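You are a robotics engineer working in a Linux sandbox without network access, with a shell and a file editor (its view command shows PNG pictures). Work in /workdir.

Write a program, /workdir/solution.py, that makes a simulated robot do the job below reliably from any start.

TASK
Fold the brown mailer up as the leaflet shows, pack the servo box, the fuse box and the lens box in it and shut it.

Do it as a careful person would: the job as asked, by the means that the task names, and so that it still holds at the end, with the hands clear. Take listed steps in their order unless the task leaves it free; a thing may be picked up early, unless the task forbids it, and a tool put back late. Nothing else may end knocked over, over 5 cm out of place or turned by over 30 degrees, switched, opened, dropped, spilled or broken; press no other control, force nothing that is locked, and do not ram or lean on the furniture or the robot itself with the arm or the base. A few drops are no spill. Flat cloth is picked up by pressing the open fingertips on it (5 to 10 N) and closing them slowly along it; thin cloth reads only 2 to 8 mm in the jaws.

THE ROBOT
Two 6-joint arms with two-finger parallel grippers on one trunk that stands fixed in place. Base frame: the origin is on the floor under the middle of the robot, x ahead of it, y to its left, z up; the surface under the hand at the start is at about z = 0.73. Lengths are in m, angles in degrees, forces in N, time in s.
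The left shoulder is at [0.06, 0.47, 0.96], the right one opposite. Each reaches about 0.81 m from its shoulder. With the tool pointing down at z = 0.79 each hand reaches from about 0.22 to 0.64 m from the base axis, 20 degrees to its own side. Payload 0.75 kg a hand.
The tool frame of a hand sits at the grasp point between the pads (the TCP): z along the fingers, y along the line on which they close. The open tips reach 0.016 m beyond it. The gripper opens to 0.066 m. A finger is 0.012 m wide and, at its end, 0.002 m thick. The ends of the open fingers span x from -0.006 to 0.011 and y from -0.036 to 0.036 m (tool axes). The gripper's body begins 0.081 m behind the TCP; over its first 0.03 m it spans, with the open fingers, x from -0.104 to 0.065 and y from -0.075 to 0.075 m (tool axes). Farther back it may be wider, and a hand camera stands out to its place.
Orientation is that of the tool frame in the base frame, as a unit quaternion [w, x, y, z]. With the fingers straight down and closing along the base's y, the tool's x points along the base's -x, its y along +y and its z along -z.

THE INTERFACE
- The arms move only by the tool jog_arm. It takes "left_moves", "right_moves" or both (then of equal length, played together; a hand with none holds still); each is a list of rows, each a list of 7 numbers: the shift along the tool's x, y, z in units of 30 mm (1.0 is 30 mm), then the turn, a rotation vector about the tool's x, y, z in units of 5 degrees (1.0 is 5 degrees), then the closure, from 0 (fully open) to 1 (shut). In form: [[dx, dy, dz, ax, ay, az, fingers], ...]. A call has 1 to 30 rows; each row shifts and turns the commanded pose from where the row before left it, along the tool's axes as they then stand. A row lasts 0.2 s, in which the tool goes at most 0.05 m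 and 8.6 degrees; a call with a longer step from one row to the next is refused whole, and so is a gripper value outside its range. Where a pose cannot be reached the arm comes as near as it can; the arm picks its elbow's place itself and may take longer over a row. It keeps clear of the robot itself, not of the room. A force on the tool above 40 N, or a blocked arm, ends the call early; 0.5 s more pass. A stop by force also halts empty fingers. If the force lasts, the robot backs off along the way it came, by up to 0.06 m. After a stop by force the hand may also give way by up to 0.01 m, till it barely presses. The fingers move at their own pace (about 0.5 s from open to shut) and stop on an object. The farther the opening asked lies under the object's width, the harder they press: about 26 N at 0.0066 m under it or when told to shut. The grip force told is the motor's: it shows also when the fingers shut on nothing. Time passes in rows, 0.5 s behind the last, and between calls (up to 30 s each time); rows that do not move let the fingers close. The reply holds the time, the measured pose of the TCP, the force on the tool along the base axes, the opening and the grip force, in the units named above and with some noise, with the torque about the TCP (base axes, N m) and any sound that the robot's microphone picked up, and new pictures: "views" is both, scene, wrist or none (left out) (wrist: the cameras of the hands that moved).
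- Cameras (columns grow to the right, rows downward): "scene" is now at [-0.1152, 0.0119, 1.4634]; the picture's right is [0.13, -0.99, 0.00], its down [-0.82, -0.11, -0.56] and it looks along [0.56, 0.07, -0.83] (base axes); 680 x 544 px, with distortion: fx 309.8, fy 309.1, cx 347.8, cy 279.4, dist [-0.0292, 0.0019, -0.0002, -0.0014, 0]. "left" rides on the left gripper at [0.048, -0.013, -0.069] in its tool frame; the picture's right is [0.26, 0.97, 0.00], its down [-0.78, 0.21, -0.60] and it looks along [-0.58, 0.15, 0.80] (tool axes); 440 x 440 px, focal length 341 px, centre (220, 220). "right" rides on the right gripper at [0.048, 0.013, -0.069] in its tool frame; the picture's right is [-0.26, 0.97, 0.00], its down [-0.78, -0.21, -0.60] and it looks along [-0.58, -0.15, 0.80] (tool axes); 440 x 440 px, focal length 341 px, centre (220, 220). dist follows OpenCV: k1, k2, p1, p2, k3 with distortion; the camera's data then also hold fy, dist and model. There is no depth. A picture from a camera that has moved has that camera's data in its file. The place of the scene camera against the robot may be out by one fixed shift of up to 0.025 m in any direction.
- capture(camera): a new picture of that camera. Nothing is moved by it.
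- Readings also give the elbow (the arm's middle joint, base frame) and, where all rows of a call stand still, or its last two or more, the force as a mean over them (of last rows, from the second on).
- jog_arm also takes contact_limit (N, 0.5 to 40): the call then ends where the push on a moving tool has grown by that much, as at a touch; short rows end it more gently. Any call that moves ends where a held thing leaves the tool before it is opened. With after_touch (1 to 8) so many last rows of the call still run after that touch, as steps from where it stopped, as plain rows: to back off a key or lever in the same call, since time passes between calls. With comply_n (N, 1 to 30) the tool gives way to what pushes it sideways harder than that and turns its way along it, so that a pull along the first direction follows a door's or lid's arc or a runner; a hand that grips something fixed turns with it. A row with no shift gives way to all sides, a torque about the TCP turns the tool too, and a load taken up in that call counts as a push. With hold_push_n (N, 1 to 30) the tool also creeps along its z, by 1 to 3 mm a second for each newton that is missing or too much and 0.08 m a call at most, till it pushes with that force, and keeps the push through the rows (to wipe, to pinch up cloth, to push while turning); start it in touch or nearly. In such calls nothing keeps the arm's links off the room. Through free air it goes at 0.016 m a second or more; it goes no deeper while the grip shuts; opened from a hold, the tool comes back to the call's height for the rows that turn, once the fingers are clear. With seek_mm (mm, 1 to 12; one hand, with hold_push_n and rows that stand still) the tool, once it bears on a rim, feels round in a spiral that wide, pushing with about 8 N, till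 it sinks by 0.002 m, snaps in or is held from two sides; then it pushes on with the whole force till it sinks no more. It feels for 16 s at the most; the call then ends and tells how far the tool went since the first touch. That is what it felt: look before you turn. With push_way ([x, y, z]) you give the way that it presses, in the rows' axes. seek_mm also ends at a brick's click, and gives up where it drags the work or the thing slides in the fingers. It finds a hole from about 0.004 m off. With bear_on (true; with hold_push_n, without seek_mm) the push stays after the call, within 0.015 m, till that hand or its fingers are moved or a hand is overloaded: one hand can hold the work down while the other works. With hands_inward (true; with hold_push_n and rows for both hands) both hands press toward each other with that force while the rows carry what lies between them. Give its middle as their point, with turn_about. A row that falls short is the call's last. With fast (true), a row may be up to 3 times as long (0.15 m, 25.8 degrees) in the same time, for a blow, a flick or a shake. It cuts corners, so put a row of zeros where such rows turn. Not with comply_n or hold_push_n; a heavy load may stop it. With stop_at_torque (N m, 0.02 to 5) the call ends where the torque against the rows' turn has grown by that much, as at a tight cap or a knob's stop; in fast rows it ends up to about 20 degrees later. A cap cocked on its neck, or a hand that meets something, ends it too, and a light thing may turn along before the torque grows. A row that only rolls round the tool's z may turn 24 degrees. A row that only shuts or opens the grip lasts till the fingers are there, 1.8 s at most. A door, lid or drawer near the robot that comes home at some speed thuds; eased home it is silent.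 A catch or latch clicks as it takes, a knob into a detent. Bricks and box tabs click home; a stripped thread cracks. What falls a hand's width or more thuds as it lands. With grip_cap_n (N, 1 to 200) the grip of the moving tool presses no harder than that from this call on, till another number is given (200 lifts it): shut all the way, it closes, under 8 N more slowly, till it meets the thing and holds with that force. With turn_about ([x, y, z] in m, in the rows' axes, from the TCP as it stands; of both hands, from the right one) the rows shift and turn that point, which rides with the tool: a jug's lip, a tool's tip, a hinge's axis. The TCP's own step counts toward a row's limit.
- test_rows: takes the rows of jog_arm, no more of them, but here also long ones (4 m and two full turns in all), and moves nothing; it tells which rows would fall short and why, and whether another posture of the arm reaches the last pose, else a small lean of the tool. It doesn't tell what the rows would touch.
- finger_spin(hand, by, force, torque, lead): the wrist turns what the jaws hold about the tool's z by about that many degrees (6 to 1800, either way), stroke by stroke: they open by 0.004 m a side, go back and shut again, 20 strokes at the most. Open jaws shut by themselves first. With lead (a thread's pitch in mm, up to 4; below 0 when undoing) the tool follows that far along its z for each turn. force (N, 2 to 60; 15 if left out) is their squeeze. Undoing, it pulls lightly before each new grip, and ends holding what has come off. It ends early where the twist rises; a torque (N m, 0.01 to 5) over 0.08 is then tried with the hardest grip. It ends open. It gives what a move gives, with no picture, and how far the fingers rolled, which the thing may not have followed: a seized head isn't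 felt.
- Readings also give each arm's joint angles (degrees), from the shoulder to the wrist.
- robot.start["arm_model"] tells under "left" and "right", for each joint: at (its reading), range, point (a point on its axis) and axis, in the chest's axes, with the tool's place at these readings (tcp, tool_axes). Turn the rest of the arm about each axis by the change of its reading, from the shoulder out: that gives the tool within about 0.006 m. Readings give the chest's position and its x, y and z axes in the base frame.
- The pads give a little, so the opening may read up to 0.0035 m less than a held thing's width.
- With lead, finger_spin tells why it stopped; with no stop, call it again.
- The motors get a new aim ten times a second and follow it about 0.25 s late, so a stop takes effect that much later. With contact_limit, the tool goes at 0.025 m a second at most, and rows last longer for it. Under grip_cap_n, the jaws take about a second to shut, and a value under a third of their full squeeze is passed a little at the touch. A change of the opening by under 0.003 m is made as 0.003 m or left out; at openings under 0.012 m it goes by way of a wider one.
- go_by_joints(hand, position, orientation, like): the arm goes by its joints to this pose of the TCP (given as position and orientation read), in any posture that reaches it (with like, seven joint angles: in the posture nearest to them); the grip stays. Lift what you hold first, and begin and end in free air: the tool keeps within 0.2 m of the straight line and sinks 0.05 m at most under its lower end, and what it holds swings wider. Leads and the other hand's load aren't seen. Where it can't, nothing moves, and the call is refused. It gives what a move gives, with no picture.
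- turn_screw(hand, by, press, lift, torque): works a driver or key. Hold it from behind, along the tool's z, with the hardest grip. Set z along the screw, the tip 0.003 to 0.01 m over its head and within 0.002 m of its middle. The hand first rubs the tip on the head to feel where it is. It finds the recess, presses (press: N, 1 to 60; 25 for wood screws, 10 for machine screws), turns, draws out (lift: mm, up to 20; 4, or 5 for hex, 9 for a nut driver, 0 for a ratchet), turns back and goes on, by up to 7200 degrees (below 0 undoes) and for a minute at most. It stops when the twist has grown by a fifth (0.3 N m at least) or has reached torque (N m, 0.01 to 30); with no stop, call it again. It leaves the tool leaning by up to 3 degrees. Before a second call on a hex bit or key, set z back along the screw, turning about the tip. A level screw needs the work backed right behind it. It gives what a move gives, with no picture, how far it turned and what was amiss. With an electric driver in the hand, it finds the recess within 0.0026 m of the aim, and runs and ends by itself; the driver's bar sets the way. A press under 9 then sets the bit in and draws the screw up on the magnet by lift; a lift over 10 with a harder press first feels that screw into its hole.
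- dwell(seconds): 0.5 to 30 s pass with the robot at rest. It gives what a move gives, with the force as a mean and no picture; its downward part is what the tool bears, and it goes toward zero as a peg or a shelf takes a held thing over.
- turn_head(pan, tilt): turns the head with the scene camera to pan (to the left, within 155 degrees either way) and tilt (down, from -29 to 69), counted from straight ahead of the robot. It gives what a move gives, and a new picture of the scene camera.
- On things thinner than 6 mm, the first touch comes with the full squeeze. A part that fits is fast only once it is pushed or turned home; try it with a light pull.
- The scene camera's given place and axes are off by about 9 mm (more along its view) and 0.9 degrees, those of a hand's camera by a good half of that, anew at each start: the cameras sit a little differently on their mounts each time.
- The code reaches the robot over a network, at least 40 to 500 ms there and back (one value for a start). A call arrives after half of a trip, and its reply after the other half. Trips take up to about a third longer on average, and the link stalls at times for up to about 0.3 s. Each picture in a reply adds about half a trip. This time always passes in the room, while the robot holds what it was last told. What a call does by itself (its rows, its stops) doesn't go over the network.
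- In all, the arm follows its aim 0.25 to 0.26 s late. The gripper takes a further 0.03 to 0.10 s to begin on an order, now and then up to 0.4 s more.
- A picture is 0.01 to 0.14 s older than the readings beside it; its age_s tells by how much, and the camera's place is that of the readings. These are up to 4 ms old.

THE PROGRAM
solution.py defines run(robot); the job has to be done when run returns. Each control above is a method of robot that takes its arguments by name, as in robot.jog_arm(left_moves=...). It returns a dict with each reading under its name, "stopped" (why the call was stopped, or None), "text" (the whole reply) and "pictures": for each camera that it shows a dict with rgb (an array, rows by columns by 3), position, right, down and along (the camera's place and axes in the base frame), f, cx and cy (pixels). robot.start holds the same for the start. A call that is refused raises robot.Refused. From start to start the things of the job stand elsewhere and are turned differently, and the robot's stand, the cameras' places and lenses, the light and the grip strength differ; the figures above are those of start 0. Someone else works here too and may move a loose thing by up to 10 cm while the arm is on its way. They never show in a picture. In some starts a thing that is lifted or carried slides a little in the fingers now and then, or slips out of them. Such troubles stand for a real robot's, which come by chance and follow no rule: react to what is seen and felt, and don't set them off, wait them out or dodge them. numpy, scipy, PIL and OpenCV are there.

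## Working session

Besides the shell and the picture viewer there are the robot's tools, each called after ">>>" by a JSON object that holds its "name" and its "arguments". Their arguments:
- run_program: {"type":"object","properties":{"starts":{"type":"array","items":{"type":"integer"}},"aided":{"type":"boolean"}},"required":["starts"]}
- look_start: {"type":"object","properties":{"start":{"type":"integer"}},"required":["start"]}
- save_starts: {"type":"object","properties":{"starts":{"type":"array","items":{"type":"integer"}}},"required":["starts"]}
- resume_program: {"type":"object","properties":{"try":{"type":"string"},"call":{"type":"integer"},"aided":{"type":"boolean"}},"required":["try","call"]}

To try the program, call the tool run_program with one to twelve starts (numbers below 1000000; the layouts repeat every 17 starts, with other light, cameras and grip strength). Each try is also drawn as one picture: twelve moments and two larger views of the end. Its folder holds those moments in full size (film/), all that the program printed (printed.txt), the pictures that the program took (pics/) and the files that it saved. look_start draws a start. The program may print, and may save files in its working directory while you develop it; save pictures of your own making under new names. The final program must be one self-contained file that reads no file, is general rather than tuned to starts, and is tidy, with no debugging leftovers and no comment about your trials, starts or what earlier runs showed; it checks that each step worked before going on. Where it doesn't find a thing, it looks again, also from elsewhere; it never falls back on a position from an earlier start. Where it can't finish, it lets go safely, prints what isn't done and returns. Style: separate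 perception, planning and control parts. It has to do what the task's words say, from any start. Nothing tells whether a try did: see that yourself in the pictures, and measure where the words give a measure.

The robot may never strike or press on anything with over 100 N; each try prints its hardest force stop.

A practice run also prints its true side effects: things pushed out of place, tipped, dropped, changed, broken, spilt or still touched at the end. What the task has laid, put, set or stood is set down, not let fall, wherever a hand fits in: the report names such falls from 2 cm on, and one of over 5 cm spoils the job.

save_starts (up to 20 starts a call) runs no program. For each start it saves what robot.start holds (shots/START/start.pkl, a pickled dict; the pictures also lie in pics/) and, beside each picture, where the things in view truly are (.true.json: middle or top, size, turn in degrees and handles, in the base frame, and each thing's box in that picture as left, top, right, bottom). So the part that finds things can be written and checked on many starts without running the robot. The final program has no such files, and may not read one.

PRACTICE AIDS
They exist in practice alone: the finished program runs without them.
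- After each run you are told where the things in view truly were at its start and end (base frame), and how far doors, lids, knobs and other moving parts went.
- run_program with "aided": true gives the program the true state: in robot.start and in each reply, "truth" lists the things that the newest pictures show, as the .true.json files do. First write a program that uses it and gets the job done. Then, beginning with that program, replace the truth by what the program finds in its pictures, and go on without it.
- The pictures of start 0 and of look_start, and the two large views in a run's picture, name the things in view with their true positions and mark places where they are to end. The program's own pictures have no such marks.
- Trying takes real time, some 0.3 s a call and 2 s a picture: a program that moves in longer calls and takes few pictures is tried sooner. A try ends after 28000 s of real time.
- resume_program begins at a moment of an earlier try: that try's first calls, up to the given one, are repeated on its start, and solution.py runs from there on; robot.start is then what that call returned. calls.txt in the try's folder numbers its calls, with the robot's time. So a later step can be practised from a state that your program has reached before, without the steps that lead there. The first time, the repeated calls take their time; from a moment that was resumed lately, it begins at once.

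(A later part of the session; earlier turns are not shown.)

```bash
cd /workdir && cat src/b_model.py src/c_belief.py
```

```text
# ----------------------------------------------------------------------------
# The mailer: a tree of rigid panels. Its frame stands on the table under the
# middle of the floor, with u toward the lid, v to the left and z up.
# ----------------------------------------------------------------------------

CARD = 3 * MM


class Panel:
    """One panel as it lies in the flat blank; a positive fold lifts it off the table."""

    def __init__(self, parent, hinge, outward, outline):
        self.parent = parent
        self.hinge = vec(hinge[0] * MM, hinge[1] * MM, CARD / 2)
        self.outward = vec(*outward, 0)
        self.axis = np.cross(self.outward, Z)
        self.outline = np.array([(u * MM, v * MM, CARD / 2) for u, v in outline])


def mirrored(half):
    return half + [(u, -v) for u, v in reversed(half)]


def make_panels():
    panels = {
        "floor": Panel(None, (0, 0), (1, 0), mirrored([(-56.5, 93), (56.5, 93)])),
        "front": Panel("floor", (-56.5, 0), (-1, 0),
                       mirrored([(-106, 4), (-110, 9.5), (-115.7, 11.5), (-115.7, 89.7), (-56.5, 89.7)])),
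        "back": Panel("floor", (56.5, 0), (1, 0), mirrored([(56.5, 89.7), (115.8, 89.7)])),
        "lid": Panel("back", (115.8, 0), (1, 0), mirrored([(115.8, 82), (225.5, 82)])),
        "tuck": Panel("lid", (225.5, 0), (1, 0),
                      mirrored([(225.5, 78), (260.3, 78), (269, 74.7), (275.3, 68.7), (279.3, 60)])),
    }
    ear = [(60.4, 89.7), (60.4, 137), (64.5, 141.5), (98.6, 141.5), (112.3, 116.6), (114.6, 89.7)]
    wing = [(118.8, 82), (121.7, 95), (128.3, 104.8), (137.6, 114), (147.9, 122), (165.5, 132.4),
            (202.4, 132.4), (220.3, 82)]
    inner = [(-54, 159), (-51.3, 216), (-41, 216), (-39, 219), (-20, 219), (-18, 216)]
    inner += [(-u, v) for u, v in reversed(inner)]
    for side, s in SIDE.items():
        for name, parent, v, outline in (
                ("front ear", "front", 89.7, [(-u, v) for u, v in ear]),
                ("back ear", "back", 89.7, ear),
                ("wing", "lid", 82, wing),
                ("outer", "floor", 93, [(-58, 93), (-58, 152.3), (58, 152.3), (58, 93)]),
                ("top", side + " outer", 152.3, [(-54.3, 152.3), (-54, 159), (54, 159), (54.3, 152.3)]),
                ("inner", side + " top", 159, inner)):
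            panels[f"{side} {name}"] = Panel(parent, (0, s * v), (0, s), [(a, s * b) for a, b in outline])
    return panels


PANELS = make_panels()
HINGES = list(PANELS)[1:]


def lineage(name):
    """The hinges between the floor and this panel."""
    return [] if name == "floor" else lineage(PANELS[name].parent) + [name]


def panel_frames(origin, axes, folds):
    """For each panel the rotation and shift that take its flat coordinates to the base frame."""
    frames = {"floor": (axes, origin)}
    for name in HINGES:
        panel = PANELS[name]
        rotation, shift = frames[panel.parent]
        folded = rotation @ turn(panel.axis, folds[name])
        frames[name] = folded, shift + (rotation - folded) @ panel.hinge
    return frames


def inside_outline(outline, points):
    """Which points lie within a polygon (first two coordinates)."""
    a, b = outline[:, None, :2], np.roll(outline, -1, 0)[:, None, :2]
    u, v = points[..., 0], points[..., 1]
    crosses = (a[..., 1] > v) != (b[..., 1] > v)
    along = (v - a[..., 1]) / np.where(crosses, b[..., 1] - a[..., 1], 1)
    return (crosses & (u < a[..., 0] + along * (b[..., 0] - a[..., 0]))).sum(0) % 2 == 1


def edge_pieces(longest=20 * MM, samples=5):
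    """Short stretches of the edges of both faces of all panels: their panels and flat sample points."""
    names, points = [], []
    for name, panel in PANELS.items():
        for a, b in zip(panel.outline, np.roll(panel.outline, -1, 0)):
            length = np.linalg.norm(b - a)
            if length > 9 * MM:
                count = int(np.ceil(length / longest))
                for piece in np.linspace(a, b, count * samples + 2)[1:-1].reshape(count, samples, 3):
                    names += [name, name]
                    points += [piece - Z * CARD / 2, piece + Z * CARD / 2]
    return np.array(names), np.array(points)


EDGE_PANELS, EDGE_POINTS = edge_pieces()


def cross_z(a, b):
    return a[..., 0] * b[..., 1] - a[..., 1] * b[..., 0]


def cast_rays(frames, eye, targets):
    """What rays from an eye through targets meet first on the mailer.

    Gives the range as a share of the target's (infinite for a miss) and the face's normal (zero on a cut rim).
    """
    nearest, normals = np.full(len(targets), np.inf), np.zeros((len(targets), 3))
    for name, (rotation, shift) in frames.items():
        outline = PANELS[name].outline
        start, rays = (eye - shift) @ rotation, (targets - eye) @ rotation + 1e-12
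        enter, leave = np.sort((vec(0, CARD)[:, None] - start[2]) / rays[:, 2], 0)
        on_face = (enter > 0) & inside_outline(outline, start + enter[:, None] * rays)
        corners, sides = (outline - start)[:, None], (np.roll(outline, -1, 0) - outline)[:, None]
        across, along = (cross_z(corners, line) / cross_z(rays, sides) for line in (sides, rays))
        on_rim = (along >= 0) & (along <= 1) & (across > np.maximum(enter, 0)) & (across < leave)
        share = np.where(on_face, enter, np.where(on_rim, across, np.inf).min(0))
        hits = share < nearest
        nearest[hits], normals[hits] = share[hits], np.outer(on_face[hits] * np.sign(start[2]), rotation[:, 2])
    return nearest, normals

# ----------------------------------------------------------------------------
# Perception
# ----------------------------------------------------------------------------

def white_balanced(image):
    """The image with the colour cast of its light, nearly grey parts taken out."""
    pixels = image[::4, ::4].reshape(-1, 3) + 1
    warmth = np.log(pixels[:, 0] / pixels[:, 2])
    grey = pixels[(pixels[:, 1] > 80) & (pixels.max(1) < 245) & (warmth > -0.35) & (warmth < 0.16)]
    return image / np.median(grey / grey[:, 1:2], 0) if len(grey) > 200 else image


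class View:
    """A picture with the readings that belong to it."""

    def __init__(self, name, reply):
        picture = reply["pictures"][name]
        self.name, self.rgb = name, np.ascontiguousarray(picture["rgb"])
        self.focal = vec(picture["f"], picture.get("fy", picture["f"]))
        self.centre = vec(picture["cx"], picture["cy"])
        self.dist = picture.get("dist", np.zeros(5))
        self.position = vec(*picture["position"])
        self.axes = Rotation.from_matrix(np.array([picture[k] for k in ("right", "down", "along")]).T).as_matrix()
        self.joints = {hand: read_joints(reply, hand) for hand in SIDE}
        self.opening = {hand: reply[hand + "_gripper_width"] for hand in SIDE}
        if name in SIDE:
            position, axes = read_pose(reply, name)
            self.position, self.axes = axes.T @ (self.position - position), axes.T @ self.axes
        self.smooth = white_balanced(cv2.GaussianBlur(self.rgb.astype(np.float32), (0, 0), 0.8))

    def imagined(self, joints, opening):
        """The geometry of a view that this hand's camera would have with the arms at other joint angles."""
        view = copy.copy(self)
        view.joints, view.opening = joints, opening
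        return view


class Camera:
    """A view's camera at an estimated pose."""

    def __init__(self, view, position, axes):
        self.view, self.position, self.axes = view, position, axes

    def depth(self, points):
        return (points - self.position) @ self.axes[:, 2]

    def project(self, points):
        local = (points - self.position) @ self.axes
        p = local[..., :2] / np.maximum(local[..., 2:], 0.005)
        k1, k2, p1, p2 = self.view.dist[:4]
        if k1:
            p = np.clip(p, -2, 2)
            x, y, r2 = p[..., 0], p[..., 1], (p * p).sum(-1)
            p = p * (1 + k1 * r2 + k2 * r2 * r2)[..., None] + np.stack(
                [2 * p1 * x * y + p2 * (r2 + 2 * x * x), p1 * (r2 + 2 * y * y) + 2 * p2 * x * y], -1)
        return p * self.view.focal + self.view.centre

    def gradient(self, points, normals):
        """How many pixels along `normals` the points' pictures move for each metre that they move."""
        here = self.project(points)
        return np.stack([((self.project(points + 1e-5 * d) - here) * normals).sum(-1) / 1e-5 for d in (X, Y, Z)], -1)


POSE = slice(0, 3)
FOLD = {name: 3 + k for k, name in enumerate(HINGES)}
ZEROS = {"left": slice(19, 25), "right": slice(25, 31)}
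MOUNT = {"left": slice(31, 37), "right": slice(37, 43), "scene": slice(43, 49)}
FOOT = {"left": slice(49, 52), "right": slice(52, 55)}
CALIBRATION, JITTER = slice(19, 55), slice(55, 61)


class Belief:
    """Gaussian estimate of the mailer's pose and folds and of the errors in joint zeros, cameras and arm feet.

    The last six entries hold the pose error of the one picture that is being fitted.
    """

    def __init__(self):
        self.x = np.zeros(JITTER.stop)
        spread = np.full(JITTER.stop, 1e-4)
        spread[POSE] = 0.3, 0.3, 1.0
        for hand in SIDE:
            spread[ZEROS[hand]] = np.radians([1.2, 0.7, 0.7, 3.5, 2.0, 3.0])
            spread[FOOT[hand]] = 5 * MM, 5 * MM, 2 * MM
            spread[MOUNT[hand]] = [4 * MM] * 3 + [0.007] * 3
        spread[MOUNT["scene"]] = [15 * MM] * 3 + [0.012] * 3
        self.cov = np.diag(spread ** 2)
        self.jitter = np.repeat([0.5 * MM, 0.002], 3)

    def copy(self):
        return copy.deepcopy(self)

    def reset(self, index, value, spread):
        self.x[index] = value
        self.cov[index, :] = 0
        self.cov[:, index] = 0
        self.loosen(index, spread)

    def loosen(self, index, spread):
        extra = np.zeros(len(self.x))
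        extra[index] = np.square(spread)
        self.cov += np.diag(extra)

    def spread(self, index):
        return np.sqrt(np.diag(self.cov)[index])

    def expect(self, name, degrees, spread):
        self.reset(FOLD[name], np.radians(degrees), np.radians(spread))

    def knows(self, name):
        return self.spread(FOLD[name]) < np.radians(3.5)

    def doubt(self, name, spread):
        self.loosen(FOLD[name], np.radians(spread))

    def unsettle(self, slip, creep):
        """Allows for the mailer having slipped (m) and for its raised folds having crept (degrees)."""
        self.loosen(POSE, (slip, slip, slip / 0.12))
        for name in HINGES:
            if any(self.fold(hinge) > 4 for hinge in lineage(name)):
                self.doubt(name, creep)

    def adopt(self, other):
        self.x, self.cov = other.x.copy(), other.cov.copy()

    def end_calibration(self):
        """Holds the robot's errors fixed from now on; what is left of them is put down to the single pictures."""
        self.reset(CALIBRATION, self.x[CALIBRATION], 1e-5)
        self.jitter = 1.6 * self.jitter

    @property
    def origin(self):
        return vec(self.x[0], self.x[1], TABLE)

    @property
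    def axes(self):
        return turn(Z, self.x[2])

    def fold(self, name):
        return np.degrees(self.x[FOLD[name]])

    def frames(self, folds=None):
        angles = {name: self.x[k] for name, k in FOLD.items()}
        angles.update({name: np.radians(angle) for name, angle in (folds or {}).items()})
        return panel_frames(self.origin, self.axes, angles)

    def point(self, u, v, z, panel="floor", folds=None):
        """Where a point of a panel is, given in flat coordinates (mm); `folds` overrides angles."""
        rotation, shift = self.frames(folds)[panel]
        return rotation @ vec(u, v, z) * MM + shift

    def arm(self, hand, joints):
        tool, axes, pivots, directions = chain(hand, joints + self.x[ZEROS[hand]])
        return tool + self.x[FOOT[hand]], axes, pivots + self.x[FOOT[hand]], directions

    def camera(self, view):
        mount, jitter = self.x[MOUNT[view.name]], self.x[JITTER]
        position, axes = view.position + mount[:3], from_rotvec(mount[3:]) @ view.axes
        if view.name in SIDE:
            tool, tool_axes = self.arm(view.name, view.joints[view.name])[:2]
            position, axes = tool + tool_axes @ position, tool_axes @ axes
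        return Camera(view, position + jitter[:3], from_rotvec(jitter[3:]) @ axes)

    def jacobian(self, view, panels, points, gradients):
        """Change of measurements with the state, given their gradients in the places of panel points."""
        rows = np.zeros((len(points), len(self.x)))

        def swing(pivot, axis):
            return (np.cross(axis, points - pivot) * gradients).sum(1)

        rows[:, :2], rows[:, 2] = gradients[:, :2], swing(self.origin, Z)
        frames = self.frames()
        for name, column in FOLD.items():
            moved = np.isin(panels, [p for p in PANELS if name in lineage(p)])
            rotation, shift = frames[name]
            rows[:, column] = moved * swing(rotation @ PANELS[name].hinge + shift, rotation @ PANELS[name].axis)
        eye, carrier = self.camera(view).position, np.eye(3)
        if view.name in SIDE:
            _, carrier, pivots, directions = self.arm(view.name, view.joints[view.name])
            rows[:, ZEROS[view.name]] = -np.stack([swing(*joint) for joint in zip(pivots, directions)], 1)
            rows[:, FOOT[view.name]] = -gradients
        for columns, axes in ((MOUNT[view.name], carrier), (JITTER, np.eye(3))):
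            rows[:, columns] = -np.hstack([gradients @ axes, np.cross(points - eye, gradients) @ axes])
        return rows


def card_mask(view):
    """The pixels that have the colour of brown card."""
    red, green, blue = np.moveaxis(np.log(view.smooth + 4), 2, 0)
    warmth = red - blue
    return (warmth > 0.22) & (warmth < 0.95) & (red - green > 0.15 * warmth) & (red - green < 0.62 * warmth)


def robot_mask(belief, view, spread=20):
    """The pixels that the robot may cover, with all that is black within `spread` pixels of its arms."""
    camera, mask = belief.camera(view), np.zeros(view.rgb.shape[:2], np.uint8)

    def cover(solid):
        between = np.vstack([(solid[:, None] * t + solid * (1 - t)).reshape(-1, 3) for t in (0.2, 0.5, 1)])
        between = between[camera.depth(between) > 0.015]
        if len(between):
            cv2.fillConvexPoly(mask, cv2.convexHull(camera.project(between).astype(np.int32)), 1)

    for hand in SIDE:
        tool, axes, pivots, _ = belief.arm(hand, view.joints[hand])
        for part in both_fingers(FINGER, view.opening[hand]) + ([] if hand == view.name else HAND_BODY):
            cover(tool + part @ axes.T)
        if hand != view.name:
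            cover(np.vstack([pivots[k] + box_corners([-30] * 3, [30] * 3) for k in (2, 3)]))
    if spread:
        dark = (view.smooth.max(2) < 75) & ~card_mask(view) & (grown(mask, spread) > 0)
        mask |= cv2.morphologyEx(dark.astype(np.uint8), cv2.MORPH_OPEN, np.ones((7, 7), np.uint8))
    for y in np.arange(-0.6, 0.6, 0.1):
        cover(np.array([(x, y + dy, PLATE_TOP) for x in (0, PLATE_FRONT) for dy in (0, 0.1)]))
    return grown(mask, 4)


def grown(mask, pixels):
    return cv2.dilate(mask, np.ones((2 * pixels + 1,) * 2, np.uint8))


class TableMap:
    """A grid over the table, seen from above; rows run along x and columns along y."""

    def __init__(self, cell, corner=(0.05, -0.5), size=(0.75, 1.2)):
        self.cell = cell
        rows, columns = np.mgrid[0:int(size[0] / cell), 0:int(size[1] / cell)]
        self.places = vec(*corner) + cell * np.stack([rows, columns], -1)
        self.xs, self.ys = self.places[:, 0, 0], self.places[0, :, 1]

    def sample(self, camera, image, height):
        points = np.dstack([self.places, np.full(self.places.shape[:2], TABLE + height)])
        pixels = np.where(camera.depth(points)[..., None] > 0.03, camera.project(points), -9)
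        return cv2.remap(image.astype(np.float32), pixels.astype(np.float32), None, cv2.INTER_LINEAR)


def match_mailer(belief, view, yaws):
    """Where on the table the mailer's shape, folded as believed, best covers the card in a view: x, y and yaw."""
    grid, half, camera = TableMap(4 * MM), 90, belief.camera(view)
    evidence = np.where(robot_mask(belief, view) | (view.smooth.max(2) < 45), 0, np.where(card_mask(view), 1, -1))
    evidence = np.pad(grid.sample(camera, evidence, 0), half)
    trial, best = belief.copy(), (-np.inf,)
    for trial.x[2] in yaws:
        shape = np.zeros((2 * half + 1,) * 2, np.uint8)
        for name, (rotation, shift) in trial.frames().items():
            rays = PANELS[name].outline @ rotation.T + shift - camera.position
            cast = camera.position + rays * (TABLE - camera.position[2]) / np.minimum(rays[:, 2:], -0.01)
            cv2.fillPoly(shape, [np.round((cast - trial.origin)[:, 1::-1] / grid.cell + half).astype(np.int32)], 1)
        scores = cv2.matchTemplate(evidence, 2 * shape.astype(np.float32) - grown(shape, 6), cv2.TM_CCORR)
        cell = np.unravel_index(np.argmax(scores), scores.shape)
        best = max(best, (scores[cell], *grid.places[cell], trial.x[2]))
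    return vec(*best[1:])


Edges = namedtuple("Edges", "panels points pixels normals outline")


def visible_edges(belief, view):
    """The edge pieces that a view should show. On the mailer's outline, the normals point away from the card."""
    camera, frames = belief.camera(view), belief.frames()
    points = np.array([flat @ frames[name][0].T + frames[name][1] for name, flat in zip(EDGE_PANELS, EDGE_POINTS)])
    pixels, depth = camera.project(points), camera.depth(points[:, 2])
    tangents = pixels[:, -1] - pixels[:, 0]
    keep = ((depth > 0.04) & (np.linalg.norm(tangents, axis=1) > 2.5)
            & np.all((pixels[:, 2] > -30) & (pixels[:, 2] < vec(*view.rgb.shape[1::-1]) + 30), 1))
    panels, points, pixels, depth, tangents = (a[keep] for a in (EDGE_PANELS, points, pixels, depth, tangents))
    middle, pixel_size = points[:, 2], depth[:, None] / view.focal[0]
    across = unit(np.cross(points[:, -1] - points[:, 0], middle - camera.position))
    probes = [middle + side * reach * across for reach in (0.3 * MM, 3 * pixel_size) for side in (-1, 1)]
    ranges, faces = cast_rays(frames, camera.position, np.vstack(probes))
    ranges, faces = ranges.reshape(4, -1), faces.reshape(4, -1, 3)
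    empty = np.isinf(ranges)
    unhidden = np.abs(np.minimum(*ranges[:2]) - 1) * depth < 2.5 * MM
    outline = (empty[0] != empty[1]) & np.all(empty[:2] == empty[2:], 0)
    crease = ~empty.any(0) & (np.linalg.norm(faces[0] - faces[1], axis=1) > 0.5) & (pixel_size[:, 0] < 1.1 * MM)
    away = camera.project(middle + np.where(empty[0], -1, 1)[:, None] * MM * across) - pixels[:, 2]
    normals = unit(tangents[:, ::-1] * (-1, 1))
    normals *= np.sign((away * normals).sum(1))[:, None]
    keep = unhidden & (outline | crease)
    return Edges(*(a[keep] for a in (panels, points, pixels, normals, outline)))


def find_steps(view, mask, edges, reach, count=4):
    """For each edge piece, the offsets of the clearest steps along its normal and their odds of being that edge."""
    offsets = np.arange(-reach - 2.0, reach + 2.1, 0.5)
    line = edges.pixels[:, :, None] + offsets[:, None] * edges.normals[:, None, None]
    where = [line[..., 1], line[..., 0]]
    hidden = map_coordinates(mask, where, order=0, cval=1).any(1)
    red, blue = (map_coordinates(view.smooth[..., k], where, order=1).mean(1) for k in (0, 2))
    signal = np.where(hidden, np.nan, np.where(edges.outline[:, None], red - blue, red))
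    fall = np.nan_to_num(signal[:, :-6] - signal[:, 6:])
    fall = np.where(edges.outline[:, None], fall, np.abs(fall))
    before, at, after = fall[:, :-2], fall[:, 1:-1], fall[:, 2:]
    contrast = at / (np.maximum(red[:, 1:-7], red[:, 7:-1]) + 20)
    odds = np.where(edges.outline[:, None], 600 * (contrast - 0.09), 300 * (contrast - 0.05))
    odds = np.clip(odds, 0, np.where(edges.outline, 100, 25)[:, None])
    odds *= (at > before) & (at >= after) & (before > 0) & (after > 0)
    fine = offsets[4:-4] + 0.25 * (before - after) / np.minimum(before - 2 * at + after, -1e-6)
    best = np.argsort(-odds / (1 + (offsets[4:-4] / reach) ** 2), 1)[:, :count]
    return np.take_along_axis(fine, best, 1), np.take_along_axis(odds, best, 1)


def best_pairing(mean, cov, rows, steps, odds, noise, width=24):
    """Pairs edge pieces with steps by a beam search over Kalman updates: the best mean, covariance and score."""
    means, covs, scores = mean[None], cov[None], np.zeros(1)
    for k in np.argsort(np.einsum("ij,jk,ik->i", rows, cov, rows) / (odds.max(1) + 1e-9)):
        gains = covs @ rows[k]
        variances = (gains @ rows[k] + noise[k] ** 2)[:, None]
        errors = steps[k] - (means @ rows[k])[:, None]
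        rewards = np.log(odds[k] + 1e-9) - 0.5 * (np.log(2 * np.pi * variances) + errors ** 2 / variances)
        skip = np.where(rewards.max(1) > 1, -2.0, 0.0)
        options = scores[:, None] + np.column_stack([rewards, skip])
        parents, picks = np.unravel_index(np.argsort(-options, None)[:width], options.shape)
        alive = options[parents, picks] > options.max() - 25
        parents, picks = parents[alive], picks[alive]
        weighted = gains[parents] / variances[parents] * (picks < len(odds[k]))[:, None]
        means = means[parents] + weighted * errors[parents, np.minimum(picks, len(odds[k]) - 1), None]
        covs = covs[parents] - weighted[:, :, None] * gains[parents, None]
        scores = options[parents, picks]
    return means[0], covs[0], scores[0]


def edge_model(belief, view, edges):
    """How the edges' places (in pixels along their normals) change with the state, and how true the model is."""
    gradients = belief.camera(view).gradient(edges.points[:, 2], edges.normals)
    error = np.where(edges.outline, 0.3, 0.6) * MM * np.linalg.norm(gradients, axis=1)
    return belief.jacobian(view, edges.panels, edges.points[:, 2], gradients), error


def uncovered(mask, edges):
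    return ~map_coordinates(mask, edges.pixels.T[::-1], order=0, cval=1).any(0)


Fit = namedtuple("Fit", "belief score found missed")


def fit_edges(prior, view, mask, begin):
    """Fits the mailer's edges in a view, setting out from the state `begin`.

    Also gives a score, the share of the outline that was found, and the panels whose outline was not.
    """
    fit = prior.copy()
    fit.x = begin.copy()
    for slack, limit in ((1.5, 60), (1.0, 40), (0.6, 8), (0.5, 4)):
        edges = visible_edges(fit, view)
        if len(edges.panels) < 4:
            return Fit(prior, 0, 0, set())
        rows, error = edge_model(fit, view, edges)
        reach = np.clip(3 * np.sqrt(np.einsum("ij,jk,ik->i", rows, prior.cov, rows).max()), 4, limit)
        steps, odds = find_steps(view, mask, edges, np.ceil(reach))
        noise = np.hypot(slack, error)
        change, fit.cov, score = best_pairing(prior.x - fit.x, prior.cov, rows, steps, odds, noise)
        fit.x = fit.x + change
    found = np.any((np.abs(steps - (rows @ change)[:, None]) < 2.5 * noise[:, None]) & (odds > 0), 1)
    expected = edges.outline & uncovered(mask, edges)
    found, panels = found[expected], edges.panels[expected]
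    missed = {name for name in PANELS if (panels == name).sum() >= 4 and found[panels == name].mean() < 0.35}
    return Fit(fit, score, found.mean() if len(found) else 1, missed)


def fit_mailer(belief, view):
    """The best fit of the mailer in a view; folds that are little known are tried from several angles."""
    prior, mask = belief.copy(), robot_mask(belief, view)
    prior.reset(JITTER, 0, prior.jitter)
    best = fit_edges(prior, view, mask, prior.x)
    for index in FOLD.values():
        base, count = best.belief.x, int(np.degrees(prior.spread(index)) / 7.4)
        for angle in prior.x[index] + np.radians(15) * np.arange(-count, count + 1):
            if count and abs(angle - base[index]) > np.radians(7) and np.radians(-8) < angle < np.radians(135):
                begin = base.copy()
                begin[index] = angle
                best = max(best, fit_edges(prior, view, mask, begin), key=lambda fit: fit.score)
    best.belief.reset(JITTER, 0, 1e-4)
    return best


def search_mailer(belief, view):
    """The best fit of the mailer in a view when it may lie anywhere on the table."""
    moved = belief.copy()
    moved.reset(POSE, match_mailer(belief, view, np.radians(np.arange(-180, 180, 4))), (0.02, 0.02, 0.1))
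    moved.cov[POSE, POSE] += np.diag(np.square([*2 * belief.spread(MOUNT[view.name])[:2], 0]))
    return fit_mailer(moved, view)


def trusted(fit):
    return fit.score > 10 and fit.found >= (0.5 if fit.score > 25 else 0.75)


Outcome = namedtuple("Outcome", "score belief seen missed")


def fit_in_turn(belief, views, score):
    """Fits several views one after another; `seen` names the cameras whose views fitted."""
    seen, missed = set(), set()
    for view in views:
        fit = fit_mailer(belief, view)
        missed |= fit.missed
        if trusted(fit):
            belief, score, seen = fit.belief, score + fit.score, seen | {view.name}
    return Outcome(score, belief, seen, missed)


def updated(belief, views, former):
    """The best outcome of fitting some views of one moment; the first is the scene camera's.

    The views are tried from the belief as it is, as it would be after a knock, and with the `former` angles of folds
    that were just worked on. Where that leaves something unexplained, they are also tried with the mailer anywhere
    on the table and with the missed panels folded otherwise.
    """
    def best_with(prior, odds):
        outcomes.extend(fit_in_turn(prior, order, odds) for order in [views, views[::-1]][:len(views)])
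        return max(outcomes, key=lambda outcome: outcome.score)

    outcomes, knocked = [], belief.copy()
    knocked.unsettle(8 * MM, 5)
    best_with(belief, 0)
    best = best_with(knocked, -8)
    if former:
        unchanged = knocked.copy()
        for name, angle in former.items():
            unchanged.expect(name, angle, 7)
        best = best_with(unchanged, -12)
    if "scene" not in best.seen:
        fit = search_mailer(knocked, views[0])
        if trusted(fit):
            knocked.reset(POSE, fit.belief.x[POSE], (8 * MM, 8 * MM, 0.07))
            best = best_with(knocked, -12)
    if best.missed:
        knocked.x = best.belief.x.copy()
        for name in {hinge for panel in best.missed for hinge in lineage(panel)}:
            knocked.doubt(name, 30 if name in best.missed else 6)
        best = best_with(knocked, -14)
    return best


FINGER_EDGES = MM * np.array([np.linspace(a, b, 9)[2:-2] for a, b in (  # the outline of a fingertip as its camera sees it
    ((11.2, 11.25, 0), (9.07, 1.5, 15.5)), ((9.07, 0, 15.5), (-1, 0, 15.5)), ((-1, 0, 15.5), (-6.88, 1.73, 0)))])


def fit_fingers(belief, view):
    """The belief with a hand camera's mount fitted to where the black fingertips appear in its view."""
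    fit, mount, offsets = belief.copy(), MOUNT[view.name], np.arange(-24, 24.1, 0.5)
    for noise in (4, 2.5, 2.5):
        tool, axes = fit.arm(view.name, view.joints[view.name])[:2]
        points, camera = tool + np.vstack(both_fingers(FINGER_EDGES, view.opening[view.name])) @ axes.T, fit.camera(view)
        pixels = camera.project(points)
        normals = unit((pixels[:, -1] - pixels[:, 0])[:, ::-1] * (-1, 1))
        inside = np.repeat(pixels[0::3, 0] + pixels[2::3, -1], 3, 0) / 2
        normals *= np.sign(((pixels[:, 2] - inside) * normals).sum(1))[:, None]
        line = pixels[:, :, None] + offsets[:, None] * normals[:, None, None]
        light = map_coordinates(view.smooth[..., 1], [line[..., 1], line[..., 0]], order=1).mean(1)
        rise = (light[:, 6:] - light[:, :-6]) * (light[:, :-6] < 70)
        peak = np.maximum(rise - 0.6 * rise.max(1, keepdims=True), 1e-9)
        gradients, rows = camera.gradient(points[:, 2], normals), np.zeros((6, len(fit.x)))
        rows[:, mount] = -np.hstack([gradients @ axes, np.cross(points[:, 2] - camera.position, gradients) @ axes])
        steps, odds = (peak @ offsets[3:-3] / peak.sum(1))[:, None], 300 * (rise.max(1, keepdims=True) > 25)
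        change, fit.cov, _ = best_pairing(belief.x - fit.x, belief.cov, rows, steps, odds, np.full(6, noise))
        fit.x = fit.x + change
    return fit


def spreads_after(belief, view):
    """The spreads that the belief would have after a view."""
    edges, cov = visible_edges(belief, view), belief.cov.copy()
    cov[JITTER, JITTER] = np.diag(belief.jitter ** 2)
    rows, error = edge_model(belief, view, edges)
    noise = np.hypot(0.5, error) * np.where(edges.outline, 1.5, 3)
    rows = (rows / noise[:, None])[uncovered(robot_mask(belief, view, 0), edges)]
    return np.sqrt(np.diag(cov - cov @ rows.T @ np.linalg.solve(rows @ cov @ rows.T + np.eye(len(rows)), rows @ cov)))
```

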